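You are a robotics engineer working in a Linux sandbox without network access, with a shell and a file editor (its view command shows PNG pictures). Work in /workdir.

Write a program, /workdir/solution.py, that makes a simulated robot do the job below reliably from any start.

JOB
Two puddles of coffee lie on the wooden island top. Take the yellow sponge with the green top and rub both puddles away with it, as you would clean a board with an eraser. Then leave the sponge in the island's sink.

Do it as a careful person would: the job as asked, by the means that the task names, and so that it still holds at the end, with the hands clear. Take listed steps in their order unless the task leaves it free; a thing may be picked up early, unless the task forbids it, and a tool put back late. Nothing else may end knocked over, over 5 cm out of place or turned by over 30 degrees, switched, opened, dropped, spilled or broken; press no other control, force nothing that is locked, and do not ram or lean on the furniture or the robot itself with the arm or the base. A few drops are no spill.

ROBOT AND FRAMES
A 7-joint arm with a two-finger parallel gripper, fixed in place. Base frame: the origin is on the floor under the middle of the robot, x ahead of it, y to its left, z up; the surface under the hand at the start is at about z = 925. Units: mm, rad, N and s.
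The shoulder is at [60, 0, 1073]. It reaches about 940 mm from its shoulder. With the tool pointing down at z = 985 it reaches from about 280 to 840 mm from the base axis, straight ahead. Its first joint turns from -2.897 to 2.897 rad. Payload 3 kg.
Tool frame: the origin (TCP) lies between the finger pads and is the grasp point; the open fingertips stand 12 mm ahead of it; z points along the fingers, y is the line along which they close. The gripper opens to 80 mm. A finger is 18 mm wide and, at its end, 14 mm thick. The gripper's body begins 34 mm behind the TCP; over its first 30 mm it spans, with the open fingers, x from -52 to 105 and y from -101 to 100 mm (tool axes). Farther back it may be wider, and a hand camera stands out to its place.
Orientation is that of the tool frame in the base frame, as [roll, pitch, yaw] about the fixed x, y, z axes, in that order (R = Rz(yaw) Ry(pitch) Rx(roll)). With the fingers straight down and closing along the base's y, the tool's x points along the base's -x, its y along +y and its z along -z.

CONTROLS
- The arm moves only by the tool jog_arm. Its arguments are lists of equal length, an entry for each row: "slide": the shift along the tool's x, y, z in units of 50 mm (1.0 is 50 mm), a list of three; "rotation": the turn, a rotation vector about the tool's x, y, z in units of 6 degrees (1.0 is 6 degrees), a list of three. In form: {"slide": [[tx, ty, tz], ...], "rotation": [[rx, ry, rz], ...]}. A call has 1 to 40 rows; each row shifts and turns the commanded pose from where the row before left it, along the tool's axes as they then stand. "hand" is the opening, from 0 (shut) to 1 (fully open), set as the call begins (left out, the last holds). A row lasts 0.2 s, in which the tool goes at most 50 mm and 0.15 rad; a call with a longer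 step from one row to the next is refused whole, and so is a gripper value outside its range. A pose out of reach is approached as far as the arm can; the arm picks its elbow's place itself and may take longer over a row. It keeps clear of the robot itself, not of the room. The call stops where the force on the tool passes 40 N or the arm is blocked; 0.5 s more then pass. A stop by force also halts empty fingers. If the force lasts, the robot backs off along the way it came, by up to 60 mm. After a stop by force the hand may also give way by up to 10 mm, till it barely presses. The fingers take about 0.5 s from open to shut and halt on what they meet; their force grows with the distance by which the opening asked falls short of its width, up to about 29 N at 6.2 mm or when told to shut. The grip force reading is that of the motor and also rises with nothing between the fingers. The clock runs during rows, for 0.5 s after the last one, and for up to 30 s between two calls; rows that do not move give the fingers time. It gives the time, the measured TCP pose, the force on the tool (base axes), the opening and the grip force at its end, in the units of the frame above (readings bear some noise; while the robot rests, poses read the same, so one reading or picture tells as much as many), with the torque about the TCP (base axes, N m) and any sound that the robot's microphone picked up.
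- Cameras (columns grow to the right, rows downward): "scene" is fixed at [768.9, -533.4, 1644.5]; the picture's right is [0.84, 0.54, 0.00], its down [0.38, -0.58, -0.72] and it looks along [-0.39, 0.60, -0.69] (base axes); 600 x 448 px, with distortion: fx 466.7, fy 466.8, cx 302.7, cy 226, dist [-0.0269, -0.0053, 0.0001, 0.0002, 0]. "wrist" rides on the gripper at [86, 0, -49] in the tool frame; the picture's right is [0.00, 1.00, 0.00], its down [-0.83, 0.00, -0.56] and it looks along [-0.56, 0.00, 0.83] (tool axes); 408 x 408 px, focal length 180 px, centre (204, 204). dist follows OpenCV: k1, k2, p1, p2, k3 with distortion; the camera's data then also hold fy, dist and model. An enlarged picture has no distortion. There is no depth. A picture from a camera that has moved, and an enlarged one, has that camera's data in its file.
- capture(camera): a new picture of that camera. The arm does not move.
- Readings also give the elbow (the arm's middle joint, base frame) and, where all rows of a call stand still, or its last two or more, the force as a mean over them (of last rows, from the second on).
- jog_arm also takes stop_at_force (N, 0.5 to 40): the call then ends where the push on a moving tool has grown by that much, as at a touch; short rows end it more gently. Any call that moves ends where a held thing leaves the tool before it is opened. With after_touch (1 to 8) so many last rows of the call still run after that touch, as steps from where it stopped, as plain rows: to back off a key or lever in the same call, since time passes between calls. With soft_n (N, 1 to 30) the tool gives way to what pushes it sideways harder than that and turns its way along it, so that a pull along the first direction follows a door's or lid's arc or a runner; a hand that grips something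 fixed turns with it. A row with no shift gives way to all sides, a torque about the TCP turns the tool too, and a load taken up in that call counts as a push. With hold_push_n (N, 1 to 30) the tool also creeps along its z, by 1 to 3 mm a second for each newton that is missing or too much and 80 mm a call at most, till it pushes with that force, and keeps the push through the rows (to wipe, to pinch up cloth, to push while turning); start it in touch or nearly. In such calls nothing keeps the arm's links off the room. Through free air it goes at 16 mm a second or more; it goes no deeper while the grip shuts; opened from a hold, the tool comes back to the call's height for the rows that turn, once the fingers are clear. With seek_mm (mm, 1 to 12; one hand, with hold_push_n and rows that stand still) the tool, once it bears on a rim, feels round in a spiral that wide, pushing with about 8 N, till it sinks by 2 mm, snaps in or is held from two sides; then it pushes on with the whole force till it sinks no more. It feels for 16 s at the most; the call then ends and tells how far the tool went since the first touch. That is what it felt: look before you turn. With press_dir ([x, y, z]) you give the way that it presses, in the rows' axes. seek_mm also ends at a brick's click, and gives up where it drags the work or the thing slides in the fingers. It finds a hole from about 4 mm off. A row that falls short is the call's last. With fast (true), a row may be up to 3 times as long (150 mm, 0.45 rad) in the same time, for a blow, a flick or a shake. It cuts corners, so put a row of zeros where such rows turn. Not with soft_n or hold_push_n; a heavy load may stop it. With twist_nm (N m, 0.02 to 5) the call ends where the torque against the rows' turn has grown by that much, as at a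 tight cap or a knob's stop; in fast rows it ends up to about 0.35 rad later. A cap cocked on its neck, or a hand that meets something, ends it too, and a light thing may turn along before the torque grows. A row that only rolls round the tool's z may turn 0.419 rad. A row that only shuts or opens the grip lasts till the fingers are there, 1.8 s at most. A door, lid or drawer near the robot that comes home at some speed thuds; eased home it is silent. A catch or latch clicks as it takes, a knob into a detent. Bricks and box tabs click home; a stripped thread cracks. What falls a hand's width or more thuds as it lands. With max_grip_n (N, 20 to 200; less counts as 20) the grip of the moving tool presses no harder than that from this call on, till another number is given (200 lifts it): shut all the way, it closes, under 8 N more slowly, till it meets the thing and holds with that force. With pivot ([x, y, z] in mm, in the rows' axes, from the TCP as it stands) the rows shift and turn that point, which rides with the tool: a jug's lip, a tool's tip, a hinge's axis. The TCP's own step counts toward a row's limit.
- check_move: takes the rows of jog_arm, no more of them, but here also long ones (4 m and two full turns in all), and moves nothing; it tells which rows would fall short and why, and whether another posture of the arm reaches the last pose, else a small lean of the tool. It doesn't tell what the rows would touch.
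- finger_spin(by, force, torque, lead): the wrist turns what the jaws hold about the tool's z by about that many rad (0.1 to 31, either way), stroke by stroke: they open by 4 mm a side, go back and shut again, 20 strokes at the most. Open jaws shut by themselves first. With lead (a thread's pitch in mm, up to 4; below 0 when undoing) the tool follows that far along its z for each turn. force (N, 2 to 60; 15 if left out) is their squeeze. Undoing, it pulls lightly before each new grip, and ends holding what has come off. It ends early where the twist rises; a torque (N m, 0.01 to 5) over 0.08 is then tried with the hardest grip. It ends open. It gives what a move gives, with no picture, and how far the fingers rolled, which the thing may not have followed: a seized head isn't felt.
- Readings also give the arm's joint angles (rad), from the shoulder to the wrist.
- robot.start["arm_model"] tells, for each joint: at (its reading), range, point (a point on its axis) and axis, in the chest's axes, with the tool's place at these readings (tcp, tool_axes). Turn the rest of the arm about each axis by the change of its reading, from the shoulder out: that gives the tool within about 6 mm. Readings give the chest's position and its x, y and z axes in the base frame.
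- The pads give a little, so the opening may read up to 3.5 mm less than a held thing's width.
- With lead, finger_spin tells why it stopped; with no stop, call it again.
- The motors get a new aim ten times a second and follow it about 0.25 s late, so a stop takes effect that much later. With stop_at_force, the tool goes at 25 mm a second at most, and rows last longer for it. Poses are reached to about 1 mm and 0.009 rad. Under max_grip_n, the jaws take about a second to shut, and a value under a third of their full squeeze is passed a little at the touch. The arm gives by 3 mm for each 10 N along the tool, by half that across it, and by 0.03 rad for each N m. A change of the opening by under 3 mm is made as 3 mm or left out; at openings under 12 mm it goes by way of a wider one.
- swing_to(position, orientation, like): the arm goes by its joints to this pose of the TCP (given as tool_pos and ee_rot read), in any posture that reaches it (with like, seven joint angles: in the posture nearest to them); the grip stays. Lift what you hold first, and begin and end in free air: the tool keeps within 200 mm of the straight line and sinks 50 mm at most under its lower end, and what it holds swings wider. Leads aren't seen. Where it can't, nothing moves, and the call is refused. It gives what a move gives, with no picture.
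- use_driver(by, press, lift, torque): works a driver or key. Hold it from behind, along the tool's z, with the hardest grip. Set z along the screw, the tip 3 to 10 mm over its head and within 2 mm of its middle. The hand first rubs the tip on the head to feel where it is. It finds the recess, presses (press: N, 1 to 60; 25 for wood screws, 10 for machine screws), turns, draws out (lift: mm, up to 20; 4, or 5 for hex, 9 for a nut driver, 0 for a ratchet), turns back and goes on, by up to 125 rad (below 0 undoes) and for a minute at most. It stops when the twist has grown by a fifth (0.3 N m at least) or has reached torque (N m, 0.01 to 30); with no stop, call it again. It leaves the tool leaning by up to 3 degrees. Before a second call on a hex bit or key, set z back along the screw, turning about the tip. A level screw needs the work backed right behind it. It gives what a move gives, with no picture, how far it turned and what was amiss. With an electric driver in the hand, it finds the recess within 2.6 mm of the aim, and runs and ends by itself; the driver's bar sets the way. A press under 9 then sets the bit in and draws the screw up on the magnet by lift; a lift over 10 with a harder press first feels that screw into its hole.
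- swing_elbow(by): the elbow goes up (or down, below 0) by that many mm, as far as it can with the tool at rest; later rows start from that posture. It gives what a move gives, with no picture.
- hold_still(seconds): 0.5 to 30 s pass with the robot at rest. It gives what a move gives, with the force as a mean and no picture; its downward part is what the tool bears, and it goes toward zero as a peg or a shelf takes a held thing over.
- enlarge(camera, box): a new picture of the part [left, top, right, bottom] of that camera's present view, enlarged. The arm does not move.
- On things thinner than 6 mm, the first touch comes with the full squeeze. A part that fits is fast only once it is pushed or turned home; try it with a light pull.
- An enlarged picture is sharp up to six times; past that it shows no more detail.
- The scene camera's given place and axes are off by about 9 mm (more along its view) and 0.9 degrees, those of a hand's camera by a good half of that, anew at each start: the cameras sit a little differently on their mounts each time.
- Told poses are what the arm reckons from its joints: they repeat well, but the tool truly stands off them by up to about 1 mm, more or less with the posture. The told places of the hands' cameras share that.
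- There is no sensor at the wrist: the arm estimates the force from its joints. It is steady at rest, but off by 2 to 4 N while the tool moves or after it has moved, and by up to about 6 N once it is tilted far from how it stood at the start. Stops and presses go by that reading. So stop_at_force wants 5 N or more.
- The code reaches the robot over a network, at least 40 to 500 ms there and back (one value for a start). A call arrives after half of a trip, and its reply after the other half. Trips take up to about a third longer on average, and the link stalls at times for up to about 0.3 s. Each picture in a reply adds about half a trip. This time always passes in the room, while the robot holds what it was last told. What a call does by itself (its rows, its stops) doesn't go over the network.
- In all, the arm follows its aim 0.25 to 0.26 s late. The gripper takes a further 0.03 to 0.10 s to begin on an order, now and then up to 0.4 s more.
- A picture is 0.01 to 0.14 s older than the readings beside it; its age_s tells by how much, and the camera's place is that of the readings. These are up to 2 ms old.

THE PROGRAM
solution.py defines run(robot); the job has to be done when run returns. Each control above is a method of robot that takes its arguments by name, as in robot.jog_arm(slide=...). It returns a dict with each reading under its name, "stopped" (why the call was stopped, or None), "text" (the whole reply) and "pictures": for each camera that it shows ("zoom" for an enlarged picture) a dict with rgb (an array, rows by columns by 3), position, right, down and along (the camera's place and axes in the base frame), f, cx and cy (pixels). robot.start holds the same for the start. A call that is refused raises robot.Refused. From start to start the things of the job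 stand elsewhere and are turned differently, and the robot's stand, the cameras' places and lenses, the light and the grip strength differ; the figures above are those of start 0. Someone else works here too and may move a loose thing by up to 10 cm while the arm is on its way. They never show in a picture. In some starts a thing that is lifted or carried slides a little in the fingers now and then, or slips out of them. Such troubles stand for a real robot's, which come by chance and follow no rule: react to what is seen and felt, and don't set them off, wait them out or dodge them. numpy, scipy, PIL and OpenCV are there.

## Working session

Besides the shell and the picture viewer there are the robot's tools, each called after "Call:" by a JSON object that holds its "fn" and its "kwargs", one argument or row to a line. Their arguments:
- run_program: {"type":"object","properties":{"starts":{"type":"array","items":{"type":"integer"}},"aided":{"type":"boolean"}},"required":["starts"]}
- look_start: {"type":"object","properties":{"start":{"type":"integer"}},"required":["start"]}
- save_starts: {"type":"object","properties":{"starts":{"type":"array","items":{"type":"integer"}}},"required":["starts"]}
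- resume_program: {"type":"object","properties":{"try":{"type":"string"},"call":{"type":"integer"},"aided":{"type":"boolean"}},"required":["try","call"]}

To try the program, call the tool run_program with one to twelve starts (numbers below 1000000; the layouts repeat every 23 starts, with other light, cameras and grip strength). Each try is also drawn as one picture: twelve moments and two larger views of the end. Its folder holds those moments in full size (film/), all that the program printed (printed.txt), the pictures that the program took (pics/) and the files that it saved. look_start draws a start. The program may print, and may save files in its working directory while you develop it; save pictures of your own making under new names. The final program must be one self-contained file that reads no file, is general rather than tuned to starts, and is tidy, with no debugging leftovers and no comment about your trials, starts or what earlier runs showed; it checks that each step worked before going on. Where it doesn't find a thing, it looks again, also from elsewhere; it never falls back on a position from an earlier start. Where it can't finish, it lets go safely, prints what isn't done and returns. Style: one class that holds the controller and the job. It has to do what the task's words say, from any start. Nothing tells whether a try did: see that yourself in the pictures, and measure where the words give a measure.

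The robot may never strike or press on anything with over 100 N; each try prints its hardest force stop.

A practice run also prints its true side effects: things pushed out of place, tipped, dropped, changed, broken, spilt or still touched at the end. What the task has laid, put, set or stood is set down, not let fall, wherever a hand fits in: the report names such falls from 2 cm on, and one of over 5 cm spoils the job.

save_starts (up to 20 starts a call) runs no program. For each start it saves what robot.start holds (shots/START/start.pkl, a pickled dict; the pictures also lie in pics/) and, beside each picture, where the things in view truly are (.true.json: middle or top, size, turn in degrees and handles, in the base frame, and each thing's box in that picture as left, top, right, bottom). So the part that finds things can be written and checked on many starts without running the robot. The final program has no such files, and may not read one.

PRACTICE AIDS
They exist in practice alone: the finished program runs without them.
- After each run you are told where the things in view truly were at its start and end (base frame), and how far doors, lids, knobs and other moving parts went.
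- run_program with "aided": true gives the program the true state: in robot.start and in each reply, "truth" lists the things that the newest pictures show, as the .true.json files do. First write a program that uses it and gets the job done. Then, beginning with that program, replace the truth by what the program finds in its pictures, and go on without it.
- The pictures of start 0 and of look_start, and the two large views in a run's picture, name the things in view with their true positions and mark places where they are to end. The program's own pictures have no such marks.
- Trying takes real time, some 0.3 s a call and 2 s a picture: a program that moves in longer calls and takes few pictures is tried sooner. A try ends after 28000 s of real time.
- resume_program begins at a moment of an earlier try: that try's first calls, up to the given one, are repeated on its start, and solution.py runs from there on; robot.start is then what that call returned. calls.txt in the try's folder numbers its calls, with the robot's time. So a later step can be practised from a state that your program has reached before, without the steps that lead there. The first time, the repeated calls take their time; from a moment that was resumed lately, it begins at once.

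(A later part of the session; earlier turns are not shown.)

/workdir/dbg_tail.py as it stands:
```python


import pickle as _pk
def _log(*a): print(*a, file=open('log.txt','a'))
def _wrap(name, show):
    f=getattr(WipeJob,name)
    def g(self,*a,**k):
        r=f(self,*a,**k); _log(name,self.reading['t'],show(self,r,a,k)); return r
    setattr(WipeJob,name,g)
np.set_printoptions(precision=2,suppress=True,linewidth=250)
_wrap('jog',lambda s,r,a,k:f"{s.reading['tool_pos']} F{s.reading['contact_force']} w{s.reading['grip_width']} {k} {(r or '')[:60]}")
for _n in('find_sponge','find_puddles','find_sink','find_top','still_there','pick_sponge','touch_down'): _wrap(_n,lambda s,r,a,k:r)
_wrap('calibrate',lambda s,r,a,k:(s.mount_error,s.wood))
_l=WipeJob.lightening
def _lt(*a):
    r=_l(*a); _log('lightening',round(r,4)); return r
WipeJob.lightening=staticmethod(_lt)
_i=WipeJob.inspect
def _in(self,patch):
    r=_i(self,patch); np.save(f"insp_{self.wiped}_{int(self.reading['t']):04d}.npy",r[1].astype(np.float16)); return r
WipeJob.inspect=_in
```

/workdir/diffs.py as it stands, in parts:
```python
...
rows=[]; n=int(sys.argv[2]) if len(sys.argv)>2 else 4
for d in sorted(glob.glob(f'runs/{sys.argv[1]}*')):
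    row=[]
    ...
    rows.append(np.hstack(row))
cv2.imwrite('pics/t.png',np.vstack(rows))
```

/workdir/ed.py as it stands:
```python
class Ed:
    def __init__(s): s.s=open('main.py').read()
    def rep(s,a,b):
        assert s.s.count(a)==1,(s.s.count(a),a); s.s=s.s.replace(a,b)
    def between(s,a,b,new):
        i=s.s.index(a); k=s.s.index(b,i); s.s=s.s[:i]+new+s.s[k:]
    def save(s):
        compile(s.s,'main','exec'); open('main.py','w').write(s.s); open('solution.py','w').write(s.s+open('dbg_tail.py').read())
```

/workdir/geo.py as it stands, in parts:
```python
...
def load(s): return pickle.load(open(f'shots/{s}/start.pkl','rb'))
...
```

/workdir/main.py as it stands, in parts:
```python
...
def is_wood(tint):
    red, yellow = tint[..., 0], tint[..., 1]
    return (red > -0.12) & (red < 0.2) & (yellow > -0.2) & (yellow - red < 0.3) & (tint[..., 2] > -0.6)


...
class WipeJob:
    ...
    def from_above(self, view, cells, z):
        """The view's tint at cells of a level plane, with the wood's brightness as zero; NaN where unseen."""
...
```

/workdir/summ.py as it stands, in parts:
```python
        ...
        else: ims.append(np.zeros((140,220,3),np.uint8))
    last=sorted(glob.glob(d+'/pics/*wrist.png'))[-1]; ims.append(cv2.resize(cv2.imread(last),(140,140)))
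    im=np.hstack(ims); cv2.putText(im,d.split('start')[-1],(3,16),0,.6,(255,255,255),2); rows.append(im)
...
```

```bash
cd /workdir && head -c 500 $(ls shots/0/pics/*.true.json | head -1); echo; python - <<'EOF'
import glob,re,json,numpy as np
def truth(k):
    for f in glob.glob(f'shots/{k}/pics/*.true.json'):
        j=json.load(open(f)); items=j if isinstance(j,list) else j.get('things',j)
        for t in (items if isinstance(items,list) else items.values()):
            if isinstance(t,dict) and t.get('name')=='sponge':
                for v in t.values():
                    if isinstance(v,list) and len(v)==3 and abs(v[2]-941)<20: return np.array(v)
for d in sorted(glob.glob('runs/008*')+glob.glob('runs/011*')+glob.glob('runs/007*')):
    s=int(d.split('start')[1])
    try: L=open(d+'/log.txt').read().splitlines()
    except: continue
    i=next((i for i,l in enumerate(L) if 'max_grip' in l),None)
    if i is None: continue
    p=np.array(eval(re.search(r'\[.*?\]',L[i])[0])); t=truth(s%23)
    print(s, None if t is None else (p-t)[:2].round(), end=' | ')
EOF
```

```text
{"time_s": 0.0, "things": [{"name": "sponge", "centre": [503.0, 144.0, 941.0], "corners": [[538.0, 185.0, 928.0], [452.0, 161.0, 928.0], [468.0, 103.0, 928.0], [554.0, 127.0, 942.0]], "top_z": 957.0, "box": [346, 217, 396, 254]}, {"name": "island sink", "top": [558.0, -155.0, 741.0], "size": [295.0, 400.0], "yaw": 0.0}, {"name": "walnut", "centre": [716.0, 413.0, 946.0], "size": [34.0, 31.0, 31.0], "yaw": -82.0, "tilt": 48, "foot_top_z": [919.0, 973.0], "box": [501, 193, 516, 207]}, {"name": "di
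54 [-1. -1.] | 58 [-0.  2.] | 61 [-1.  0.] | 69 [0. 0.] | 70 [ 0. -1.] | 71 [ 1. -0.] | 72 [1. 1.] | 73 [ 0. -1.] | 74 [2. 0.] | 75 [0. 0.] | 76 [ 0. -0.] | 78 [ 1. -0.] | 79 [-1. -0.] | 80 [-0.  0.] | 83 [ 0. -1.] | 100 [0. 1.] | 1000 [1. 1.] | 104 [-1. -0.] | 105 [-1.  1.] | 107 [ 1. -0.] | 108 [-1.  1.] | 109 [1. 1.] | 110 [0. 2.] | 111 [1. 1.] | 112 [ 0. -2.] | 113 [1. 2.] | 114 [1. 0.] | 
```

```bash
cd /workdir && cat > e3.py <<'EOF'
from ed import Ed
e=Ed()
e.rep('''        side = max((-1.0, 1.0), key=lambda way: is_wood(self.from_above(view, xy + way * strip @ turn.T, self.top)).mean())
''','''        free = [is_wood(self.from_above(view, xy + way * strip @ turn.T, self.top)).mean() for way in (-1.0, 1.0)]
        away = turn[:, 1] * (1.0 if free[1] > free[0] else -1.0)
''')
e.rep("xy + 32.0 * side * turn[:, 1]","xy + 32.0 * away")
e.rep('''HELD_WIDTHS = (7.5, 50.0)  # the openings at which the squeezed sponge can hold the fingers
''','''HELD_WIDTHS = (7.5, 50)  # openings at which the squeezed sponge is between the fingers
''')
e.save()
EOF
python e3.py && cp main.py solution.py && awk 'length>120{print FILENAME": "FNR": "length}' solution.py; python -m pyflakes solution.py 2>&1 | head; grep -n "open(\|_log\|pickle\|truth" solution.py; python - <<'EOF'
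import ast,re
s=open('/workdir/solution.py').read(); t=ast.parse(s)
names=[n.name for n in ast.walk(t) if isinstance(n,ast.FunctionDef)]+[x.id for n in t.body if isinstance(n,ast.Assign) for x in n.targets]
print('used once only:',[n for n in names if len(re.findall(r'\b'+n+r'\b',s))<2], len(s.splitlines()),'lines')
EOF
sed -n 494,545p solution.py
```

```text
python3.13: No module named pyflakes
used once only: ['__init__'] 672 lines
        return (expected & seen).sum() > 0.7 * (expected | seen).sum()

    def draw_clear(self, blocked):
        """A finger came down on something: unless the sponge has moved, slide it to the side with more free wood."""
        sponge = self.hover(blocked, 125.0)
        if not sponge or np.linalg.norm(sponge.centre - blocked.centre) > 10.0 or self.in_sink:
            return
        xy, axes, turn = sponge.centre[:2], self.grip_axes(sponge), about_z(sponge.yaw)[:2, :2]
        strip = grid((-30.0, sponge.size[1] / 2 + 5.0), (30.0, sponge.size[1] / 2 + 40.0), 1.0)
        view = self.look()
        free = [is_wood(self.from_above(view, xy + way * strip @ turn.T, self.top)).mean() for way in (-1.0, 1.0)]
        away = turn[:, 1] * (1.0 if free[1] > free[0] else -1.0)
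        touching = sponge.centre[2] + sponge.size[2] / 2 + FINGERTIP
        self.open_hand(15.0)
        self.go(xy, touching + 10.0, axes, step=20.0)
        self.follow([[*xy, touching - 10.0]], axes, 5.0, stop_at_force=6.0)
        self.follow([[*(xy + 32.0 * away), self.position[2]]], axes, 5.0, hold_push_n=5.0)
        self.rise(self.level)

    def pick_sponge(self):
        """One attempt to take the sponge across its width and lift it; True if it is held."""
        self.open_hand()
        sponge, self.sponge = self.sponge or self.search_sponge(), None
        sponge = self.hover(sponge, 125.0)
        for _ in range(4):
            if not sponge:
                return False
            aim, sponge = sponge, self.hover(sponge, 45.0)
            if sponge and np.linalg.norm(sponge.centre - aim.centre) < 6.0 and abs(np.sin(sponge.yaw - aim.yaw)) < 0.1:
                break
        else:
            return False

        xy, axes = sponge.centre[:2], self.grip_axes(sponge)
        crown = sponge.centre[2] + sponge.size[2] / 2
        depth = np.clip(sponge.size[2] - 35.0, GRIP_DEPTH, 22.0)
        self.open_hand(sponge.size[1] + 12.0)
        self.go(xy, crown + FINGERTIP + 22.0, axes, step=15.0, within=2.0)
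        self.follow([[*xy, crown - depth]], axes, 5.0, stop_at_force=8.0)
        if self.position[2] > crown - depth + 4.0:
            self.draw_clear(sponge)
            return False
        if not self.still_there(sponge) or not self.grip():
            return False
        self.hang, self.held_width, self.in_sink = sponge.size[2] - depth, self.reading["grip_width"], False
        self.rise(self.level)
        return True

    def inspect(self, patch):
        """The tint of a patch and its surroundings, seen past the held sponge."""
        middle = (patch.low + patch.high) / 2
        self.travel(middle + [68.0, 0.0], self.top + CHECK_HEIGHT, hand_down(0.0))
```

Call:
{"fn": "run_program", "kwargs": {
  "starts": [48211,73902,150347,209876,333333,401558,517204,628419,704066,815731,902350,987654]
}}

```text
start 48211: the program ran to its end; ended at 274 s after 109 calls; force stops 0; side effects: none; picture: runs/012_start48211/film.png
truly, at the start (base frame, mm): sponge middle [527.0, 135.0, 941.0]; island sink top [608.0, -155.0, 741.0], turned 0.0 degrees
truly, at the end (base frame, mm): sponge middle [619.0, -80.0, 757.0]; island sink top [608.0, -155.0, 741.0], turned 0.0 degrees; hand soap dispenser pump middle [886.0, -50.0, 1121.0], slid to -0.0 (shut 0.0, open 13.0); hand soap dispenser middle [895.0, -50.0, 1009.0], turned 0.0 degrees; island tap middle [847.0, -250.0, 1026.0], turned to -0.0 degrees (shut 0.0, open 60.0); wire caddy middle [895.0, -77.0, 964.0], turned 0.0 degrees; spoilt apple middle [729.0, 215.0, 946.0], turned 0.0 degrees; dishwasher tablet middle [930.0, 160.0, 938.0], turned 0.0 degrees; dishwasher tablet dish middle [930.0, 170.0, 937.0], turned 0.0 degrees; dishwasher tablet middle [930.0, 180.0, 938.0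], turned 0.0 degrees; dish soap dispenser middle [930.0, -380.0, 1010.0], turned 0.0 degrees; soap saucer middle [930.0, -380.0, 937.0], turned 0.0 degrees
truly, parts that move: hand soap dispenser pump slides from 0 (shut) to 13 (open) mm: -0 at the start, -0 to -0 on the way, -0 at the end; nutcracker lever turns from 0 (shut) to 70 (open) degrees: 0 at the start, 0 to 0 on the way, 0 at the end; island tap turns from 0 (shut) to 60 (open) degrees: -0 at the start, -0 to -0 on the way, -0 at the end
Taking the sponge anew: the sponge slipped out of the fingers.
Both puddles are rubbed away and the sponge lies in the sink.

start 73902: the program ran to its end; ended at 232 s after 89 calls; force stops 0; side effects: none; picture: runs/012_start73902/film.png
truly, at the start (base frame, mm): sponge middle [527.0, 135.0, 941.0]; island sink top [608.0, -155.0, 741.0], turned 0.0 degrees; spoilt apple middle [729.0, 215.0, 946.0], turned 0.0 degrees
truly, at the end (base frame, mm): sponge middle [615.0, -81.0, 757.0]; island sink top [608.0, -155.0, 741.0], turned 0.0 degrees; hand soap dispenser pump middle [886.0, -50.0, 1121.0], slid to -0.0 (shut 0.0, open 13.0); hand soap dispenser middle [895.0, -50.0, 1009.0], turned 0.0 degrees; island tap middle [847.0, -250.0, 1026.0], turned to -0.0 degrees (shut 0.0, open 60.0); wire caddy middle [895.0, -77.0, 964.0], turned 0.0 degrees; spoilt apple middle [729.0, 215.0, 946.0], turned 0.0 degrees; dishwasher tablet dish middle [930.0, 170.0, 937.0], turned 0.0 degrees; dish soap dispenser middle [930.0, -380.0, 1010.0], turned 0.0 degrees; soap saucer middle [930.0, -380.0, 937.0], turned 0.0 degrees
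truly, parts that move: hand soap dispenser pump slides from 0 (shut) to 13 (open) mm: -0 at the start, -0 to -0 on the way, -0 at the end; nutcracker lever turns from 0 (shut) to 70 (open) degrees: 0 at the start, 0 to 0 on the way, 0 at the end; island tap turns from 0 (shut) to 60 (open) degrees: -0 at the start, -0 to -0 on the way, -0 at the end
Both puddles are rubbed away and the sponge lies in the sink.

start 150347: the program ran to its end; ended at 218 s after 89 calls; force stops 0; side effects: none; picture: runs/012_start150347/film.png
truly, at the start (base frame, mm): sponge middle [753.0, 118.0, 941.0]; island sink top [658.0, -155.0, 741.0], turned 0.0 degrees
truly, at the end (base frame, mm): sponge middle [673.0, -83.0, 757.0]; island sink top [658.0, -155.0, 741.0], turned 0.0 degrees; hand soap dispenser pump middle [936.0, -50.0, 1121.0], slid to -0.0 (shut 0.0, open 13.0); hand soap dispenser middle [945.0, -50.0, 1009.0], turned 0.0 degrees; island tap middle [897.0, -250.0, 1026.0], turned to -0.0 degrees (shut 0.0, open 60.0); wire caddy middle [945.0, -77.0, 964.0], turned 0.0 degrees; spoilt apple middle [779.0, 215.0, 946.0], turned 0.0 degrees; dishwasher tablet dish middle [980.0, 170.0, 937.0], turned 0.0 degrees; soap saucer middle [980.0, -380.0, 937.0], turned 0.0 degrees
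truly, parts that move: hand soap dispenser pump slides from 0 (shut) to 13 (open) mm: -0 at the start, -0 to -0 on the way, -0 at the end; island tap turns from 0 (shut) to 60 (open) degrees: -0 at the start, -0 to -0 on the way, -0 at the end; nutcracker lever turns from 0 (shut) to 70 (open) degrees: 0 at the start, 0 to 0 on the way, 0 at the end
Both puddles are rubbed away and the sponge lies in the sink.

start 209876: the program ran to its end; ended at 230 s after 92 calls; force stops 0; side effects: none; picture: runs/012_start209876/film.png
truly, at the start (base frame, mm): sponge middle [576.0, 197.0, 941.0]; island sink top [558.0, -155.0, 741.0], turned 0.0 degrees; spoilt apple middle [679.0, 215.0, 946.0], turned 0.0 degrees
truly, at the end (base frame, mm): sponge middle [568.0, -76.0, 757.0]; island sink top [558.0, -155.0, 741.0], turned 0.0 degrees; hand soap dispenser pump middle [836.0, -50.0, 1121.0], slid to -0.0 (shut 0.0, open 13.0); hand soap dispenser middle [845.0, -50.0, 1009.0], turned 0.0 degrees; island tap middle [797.0, -250.0, 1026.0], turned to -0.0 degrees (shut 0.0, open 60.0); wire caddy middle [845.0, -77.0, 964.0], turned 0.0 degrees; spoilt apple middle [679.0, 215.0, 946.0], turned 0.0 degrees; dishwasher tablet middle [880.0, 160.0, 938.0], turned 0.0 degrees; dishwasher tablet dish middle [880.0, 170.0, 937.0], turned 0.0 degrees
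truly, parts that move: hand soap dispenser pump slides from 0 (shut) to 13 (open) mm: -0 at the start, -0 to -0 on the way, -0 at the end; island tap turns from 0 (shut) to 60 (open) degrees: -0 at the start, -0 to -0 on the way, -0 at the end; dishwasher program dial turns from 0 (shut) to 240 (open) degrees: 0 at the start, 0 to 0 on the way, 0 at the end; nutcracker lever turns from 0 (shut) to 70 (open) degrees: 0 at the start, 0 to 0 on the way, 0 at the end; sink cupboard left door turns from 0 (shut) to 105 (open) degrees: 0 at the start, 0 to 0 on the way, 0 at the end
Both puddles are rubbed away and the sponge lies in the sink.

start 333333: the program ran to its end; ended at 220 s after 89 calls; force stops 0; side effects: none; picture: runs/012_start333333/film.png
truly, at the start (base frame, mm): sponge middle [553.0, 143.0, 941.0]; island sink top [658.0, -155.0, 741.0], turned 0.0 degrees
truly, at the end (base frame, mm): sponge middle [669.0, -72.0, 757.0]; island sink top [658.0, -155.0, 741.0], turned 0.0 degrees; hand soap dispenser pump middle [936.0, -50.0, 1121.0], slid to -0.0 (shut 0.0, open 13.0); hand soap dispenser middle [945.0, -50.0, 1009.0], turned 0.0 degrees; island tap middle [897.0, -250.0, 1026.0], turned to -0.0 degrees (shut 0.0, open 60.0); wire caddy middle [945.0, -77.0, 964.0], turned 0.0 degrees; spoilt apple middle [779.0, 215.0, 946.0], turned 0.0 degrees; dishwasher tablet middle [980.0, 160.0, 938.0], turned 0.0 degrees; dishwasher tablet dish middle [980.0, 170.0, 937.0], turned 0.0 degrees; dish soap dispenser middle [980.0, -380.0, 1010.0], turned 0.0 degrees
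truly, parts that move: hand soap dispenser pump slides from 0 (shut) to 13 (open) mm: -0 at the start, -0 to -0 on the way, -0 at the end; nutcracker lever turns from 0 (shut) to 70 (open) degrees: 0 at the start, 0 to 0 on the way, 0 at the end; island tap turns from 0 (shut) to 60 (open) degrees: -0 at the start, -0 to -0 on the way, -0 at the end
Both puddles are rubbed away and the sponge lies in the sink.

start 401558: the program ran to its end; ended at 234 s after 91 calls; force stops 0; side effects: none; picture: runs/012_start401558/film.png
truly, at the start (base frame, mm): sponge middle [576.0, 197.0, 941.0]; island sink top [558.0, -155.0, 741.0], turned 0.0 degrees; spoilt apple middle [679.0, 215.0, 946.0], turned 0.0 degrees; walnut middle [729.0, 362.0, 946.0], turned -90.0 degrees; walnut middle [716.0, 413.0, 946.0], turned -82.0 degrees; nut dish middle [730.0, 390.0, 946.0], turned -90.0 degrees; walnut middle [745.0, 398.0, 945.0], turned -91.0 degrees
truly, at the end (base frame, mm): sponge middle [572.0, -74.0, 757.0]; island sink top [558.0, -155.0, 741.0], turned 0.0 degrees; hand soap dispenser pump middle [836.0, -50.0, 1121.0], slid to -0.0 (shut 0.0, open 13.0); hand soap dispenser middle [845.0, -50.0, 1009.0], turned 0.0 degrees; island tap middle [797.0, -250.0, 1026.0], turned to -0.0 degrees (shut 0.0, open 60.0); wire caddy middle [845.0, -77.0, 964.0], turned 0.0 degrees; spoilt apple middle [679.0, 215.0, 946.0], turned 0.0 degrees; dishwasher tablet dish middle [880.0, 170.0, 937.0], turned 0.0 degrees; dish soap dispenser middle [880.0, -380.0, 1010.0], turned 0.0 degrees; soap saucer middle [880.0, -380.0, 937.0], turned 0.0 degrees
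truly, parts that move: hand soap dispenser pump slides from 0 (shut) to 13 (open) mm: -0 at the start, -0 to -0 on the way, -0 at the end; island tap turns from 0 (shut) to 60 (open) degrees: -0 at the start, -0 to -0 on the way, -0 at the end; nutcracker lever turns from 0 (shut) to 70 (open) degrees: 0 at the start, 0 to 0 on the way, 0 at the end
Both puddles are rubbed away and the sponge lies in the sink.

start 517204: the program ran to its end; ended at 221 s after 92 calls; force stops 0; side effects: none; picture: runs/012_start517204/film.png
truly, at the start (base frame, mm): sponge middle [527.0, 135.0, 941.0]; island sink top [608.0, -155.0, 741.0], turned 0.0 degrees; dishwasher program dial middle [408.0, 585.0, 777.0], turned to 0.0 degrees (shut 0.0, open 240.0)
truly, at the end (base frame, mm): sponge middle [620.0, -75.0, 757.0]; island sink top [608.0, -155.0, 741.0], turned 0.0 degrees; hand soap dispenser middle [895.0, -50.0, 1009.0], turned 0.0 degrees; island tap middle [847.0, -250.0, 1026.0], turned to -0.0 degrees (shut 0.0, open 60.0); wire caddy middle [895.0, -77.0, 964.0], turned 0.0 degrees; spoilt apple middle [729.0, 215.0, 946.0], turned 0.0 degrees; dishwasher tablet middle [930.0, 160.0, 938.0], turned 0.0 degrees; dishwasher tablet dish middle [930.0, 170.0, 937.0], turned 0.0 degrees; dish soap dispenser middle [930.0, -380.0, 1010.0], turned 0.0 degrees; soap saucer middle [930.0, -380.0, 937.0], turned 0.0 degrees
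truly, parts that move: dishwasher program dial turns from 0 (shut) to 240 (open) degrees: 0 at the start, 0 to 0 on the way, 0 at the end; hand soap dispenser pump slides from 0 (shut) to 13 (open) mm: -0 at the start, -0 to -0 on the way, -0 at the end; island tap turns from 0 (shut) to 60 (open) degrees: -0 at the start, -0 to -0 on the way, -0 at the end
Both puddles are rubbed away and the sponge lies in the sink.

start 628419: the program ran to its end; ended at 221 s after 89 calls; force stops 0; side effects: none; picture: runs/012_start628419/film.png
truly, at the start (base frame, mm): sponge middle [642.0, 158.0, 941.0]; island sink top [608.0, -155.0, 741.0], turned 0.0 degrees
truly, at the end (base frame, mm): sponge middle [623.0, -75.0, 757.0]; island sink top [608.0, -155.0, 741.0], turned 0.0 degrees; hand soap dispenser pump middle [886.0, -50.0, 1121.0], slid to -0.0 (shut 0.0, open 13.0); hand soap dispenser middle [895.0, -50.0, 1009.0], turned 0.0 degrees; island tap middle [847.0, -250.0, 1026.0], turned to -0.0 degrees (shut 0.0, open 60.0); wire caddy middle [895.0, -77.0, 964.0], turned 0.0 degrees; spoilt apple middle [729.0, 215.0, 946.0], turned 0.0 degrees; dishwasher tablet dish middle [930.0, 170.0, 937.0], turned 0.0 degrees; dish soap dispenser middle [930.0, -380.0, 1010.0], turned 0.0 degrees; soap saucer middle [930.0, -380.0, 937.0], turned 0.0 degrees
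truly, parts that move: hand soap dispenser pump slides from 0 (shut) to 13 (open) mm: -0 at the start, -0 to -0 on the way, -0 at the end; nutcracker lever turns from 0 (shut) to 70 (open) degrees: 0 at the start, 0 to 0 on the way, 0 at the end; island tap turns from 0 (shut) to 60 (open) degrees: -0 at the start, -0 to -0 on the way, -0 at the end
Both puddles are rubbed away and the sponge lies in the sink.

start 704066: the program ran to its end; ended at 253 s after 99 calls; force stops 0; side effects: none; picture: runs/012_start704066/film.png
truly, at the start (base frame, mm): sponge middle [642.0, 158.0, 941.0]; island sink top [608.0, -155.0, 741.0], turned 0.0 degrees; hand soap dispenser pump middle [886.0, -50.0, 1121.0], slid to -0.0 (shut 0.0, open 13.0); spoilt apple middle [729.0, 215.0, 946.0], turned 0.0 degrees; hand soap dispenser middle [895.0, -50.0, 1009.0], turned 0.0 degrees
truly, at the end (base frame, mm): sponge middle [615.0, -79.0, 757.0]; island sink top [608.0, -155.0, 741.0], turned 0.0 degrees; hand soap dispenser pump middle [886.0, -50.0, 1121.0], slid to -0.0 (shut 0.0, open 13.0); hand soap dispenser middle [895.0, -50.0, 1009.0], turned 0.0 degrees; island tap middle [847.0, -250.0, 1026.0], turned to -0.0 degrees (shut 0.0, open 60.0); wire caddy middle [895.0, -77.0, 964.0], turned 0.0 degrees; spoilt apple middle [729.0, 215.0, 946.0], turned 0.0 degrees; dishwasher tablet middle [930.0, 160.0, 938.0], turned 0.0 degrees; dishwasher tablet dish middle [930.0, 170.0, 937.0], turned 0.0 degrees; dish soap dispenser middle [930.0, -380.0, 1010.0], turned 0.0 degrees; soap saucer middle [930.0, -380.0, 937.0], turned 0.0 degrees
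truly, parts that move: hand soap dispenser pump slides from 0 (shut) to 13 (open) mm: -0 at the start, -0 to -0 on the way, -0 at the end; nutcracker lever turns from 0 (shut) to 70 (open) degrees: 0 at the start, 0 to 0 on the way, 0 at the end; island tap turns from 0 (shut) to 60 (open) degrees: -0 at the start, -0 to -0 on the way, -0 at the end
Both puddles are rubbed away and the sponge lies in the sink.

start 815731: the program ran to its end; ended at 228 s after 89 calls; force stops 0; side effects: none; picture: runs/012_start815731/film.png
truly, at the start (base frame, mm): sponge middle [642.0, 158.0, 941.0]; island sink top [608.0, -155.0, 741.0], turned 0.0 degrees
truly, at the end (base frame, mm): sponge middle [627.0, -85.0, 757.0]; island sink top [608.0, -155.0, 741.0], turned 0.0 degrees; hand soap dispenser pump middle [886.0, -50.0, 1121.0], slid to -0.0 (shut 0.0, open 13.0); hand soap dispenser middle [895.0, -50.0, 1009.0], turned 0.0 degrees; island tap middle [847.0, -250.0, 1026.0], turned to -0.0 degrees (shut 0.0, open 60.0); wire caddy middle [895.0, -77.0, 964.0], turned 0.0 degrees; spoilt apple middle [729.0, 215.0, 946.0], turned 0.0 degrees; dishwasher tablet middle [930.0, 160.0, 938.0], turned 0.0 degrees; dishwasher tablet dish middle [930.0, 170.0, 937.0], turned 0.0 degrees; dishwasher tablet middle [930.0, 180.0, 938.0], turned 0.0 degrees; dish soap dispenser pump middle [921.0, -380.0, 1122.0], slid to -0.0 (shut 0.0, open 13.0); dish soap dispenser middle [930.0, -380.0, 1010.0], turned 0.0 degrees; soap saucer middle [930.0, -380.0, 937.0], turned 0.0 degrees
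truly, parts that move: hand soap dispenser pump slides from 0 (shut) to 13 (open) mm: -0 at the start, -0 to -0 on the way, -0 at the end; nutcracker lever turns from 0 (shut) to 70 (open) degrees: 0 at the start, 0 to 0 on the way, 0 at the end; island tap turns from 0 (shut) to 60 (open) degrees: -0 at the start, -0 to -0 on the way, -0 at the end; dish soap dispenser pump slides from 0 (shut) to 13 (open) mm: -0 at the start, -0 to -0 on the way, -0 at the end
Both puddles are rubbed away and the sponge lies in the sink.

start 902350: the program ran to its end; ended at 224 s after 89 calls; force stops 0; side effects: none; picture: runs/012_start902350/film.png
truly, at the start (base frame, mm): sponge middle [630.0, 146.0, 941.0]; island sink top [608.0, -155.0, 741.0], turned 0.0 degrees; spoilt apple middle [729.0, 215.0, 946.0], turned 0.0 degrees; walnut middle [766.0, 413.0, 946.0], turned -82.0 degrees; walnut middle [779.0, 362.0, 946.0], turned -90.0 degrees; nut dish middle [780.0, 390.0, 946.0], turned -90.0 degrees
truly, at the end (base frame, mm): sponge middle [622.0, -78.0, 757.0]; island sink top [608.0, -155.0, 741.0], turned 0.0 degrees; hand soap dispenser pump middle [886.0, -50.0, 1121.0], slid to -0.0 (shut 0.0, open 13.0); hand soap dispenser middle [895.0, -50.0, 1009.0], turned 0.0 degrees; island tap middle [847.0, -250.0, 1026.0], turned to -0.0 degrees (shut 0.0, open 60.0); wire caddy middle [895.0, -77.0, 964.0], turned 0.0 degrees; spoilt apple middle [729.0, 215.0, 946.0], turned 0.0 degrees; dishwasher tablet middle [930.0, 160.0, 938.0], turned 0.0 degrees; dishwasher tablet dish middle [930.0, 170.0, 937.0], turned 0.0 degrees; dishwasher tablet middle [930.0, 180.0, 938.0], turned 0.0 degrees; dish soap dispenser middle [930.0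, -380.0, 1010.0], turned 0.0 degrees; soap saucer middle [930.0, -380.0, 937.0], turned 0.0 degrees
truly, parts that move: hand soap dispenser pump slides from 0 (shut) to 13 (open) mm: -0 at the start, -0 to -0 on the way, -0 at the end; nutcracker lever turns from 0 (shut) to 70 (open) degrees: 0 at the start, 0 to 0 on the way, 0 at the end; island tap turns from 0 (shut) to 60 (open) degrees: -0 at the start, -0 to -0 on the way, -0 at the end
Both puddles are rubbed away and the sponge lies in the sink.

start 987654: the program ran to its end; ended at 222 s after 88 calls; force stops 0; side effects: none; picture: runs/012_start987654/film.png
truly, at the start (base frame, mm): sponge middle [601.0, 185.0, 941.0]; island sink top [658.0, -105.0, 741.0], turned 0.0 degrees; hand soap dispenser pump middle [936.0, 0.0, 1121.0], slid to -0.0 (shut 0.0, open 13.0); spoilt apple middle [779.0, 265.0, 946.0], turned 0.0 degrees
truly, at the end (base frame, mm): sponge middle [670.0, -33.0, 757.0]; island sink top [658.0, -105.0, 741.0], turned 0.0 degrees; hand soap dispenser pump middle [936.0, 0.0, 1121.0], slid to -0.0 (shut 0.0, open 13.0); hand soap dispenser middle [945.0, 0.0, 1009.0], turned 0.0 degrees; island tap middle [897.0, -200.0, 1026.0], turned to -0.0 degrees (shut 0.0, open 60.0); wire caddy middle [945.0, -27.0, 964.0], turned 0.0 degrees; spoilt apple middle [779.0, 265.0, 946.0], turned 0.0 degrees; dishwasher tablet middle [980.0, 210.0, 938.0], turned 0.0 degrees; dishwasher tablet dish middle [980.0, 220.0, 937.0], turned 0.0 degrees; dishwasher tablet middle [980.0, 230.0, 938.0], turned 0.0 degrees; dish soap dispenser middle [980.0, -330.0, 1010.0], turned 0.0 degrees; soap saucer middle [980.0, -330.0, 937.0], turned 0.0 degrees
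truly, parts that move: hand soap dispenser pump slides from 0 (shut) to 13 (open) mm: -0 at the start, -0 to -0 on the way, -0 at the end; nutcracker lever turns from 0 (shut) to 70 (open) degrees: 0 at the start, 0 to 0 on the way, 0 at the end; island tap turns from 0 (shut) to 60 (open) degrees: -0 at the start, -0 to -0 on the way, -0 at the end; dish soap dispenser pump slides from 0 (shut) to 13 (open) mm: -0 at the start, -0 to -0 on the way, -0 at the end; sink cupboard left door turns from 0 (shut) to 105 (open) degrees: 0 at the start, 0 to 0 on the way, 0 at the end; sink cupboard right door turns from 0 (shut) to 105 (open) degrees: 0 at the start, 0 to 0 on the way, 0 at the end
Both puddles are rubbed away and the sponge lies in the sink.
```

```bash
cd /workdir && cat > check.py <<'EOF'
import sys,glob,json,cv2,numpy as np
rows=[]
for d in sorted(glob.glob(f'runs/{sys.argv[1]}*'),key=lambda d:int(d.split('start')[1])):
    ps=[(f,np.array(json.load(open(f[:-4]+'.json'))['position'])) for f in sorted(glob.glob(d+'/pics/*wrist.png'))]
    before=max(ps[:5],key=lambda e:-abs(e[1][1]-330))[0]
    ins=[(f,p) for f,p in ps if 1085<p[2]<1108 and p[1]>120]
    y2=ins[-1][1][1]; first=[f for f,p in ins if p[1]<y2-100][-1]
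    S=lambda im:cv2.resize(im,(int(im.shape[1]*160/im.shape[0]),160),interpolation=cv2.INTER_AREA)
    ims=[S(cv2.imread(before)[:260,60:350]),S(cv2.imread(first)[:260,60:350]),S(cv2.imread(ins[-1][0])[:260,60:350]),S(cv2.imread(ps[-1][0])),S(cv2.imread(sorted(glob.glob(d+'/film/*.png'))[-1]))]
    im=np.hstack(ims); im=cv2.resize(im,(910,160)); cv2.putText(im,d.split('start')[-1],(3,16),0,.6,(255,255,255),2); rows.append(im)
if len(rows)%2: rows.append(rows[0]*0)
cv2.imwrite('pics/t.png',np.vstack([np.hstack(rows[i:i+2]) for i in range(0,len(rows),2)]))
EOF
python check.py 012
```

```text
(no output)
```

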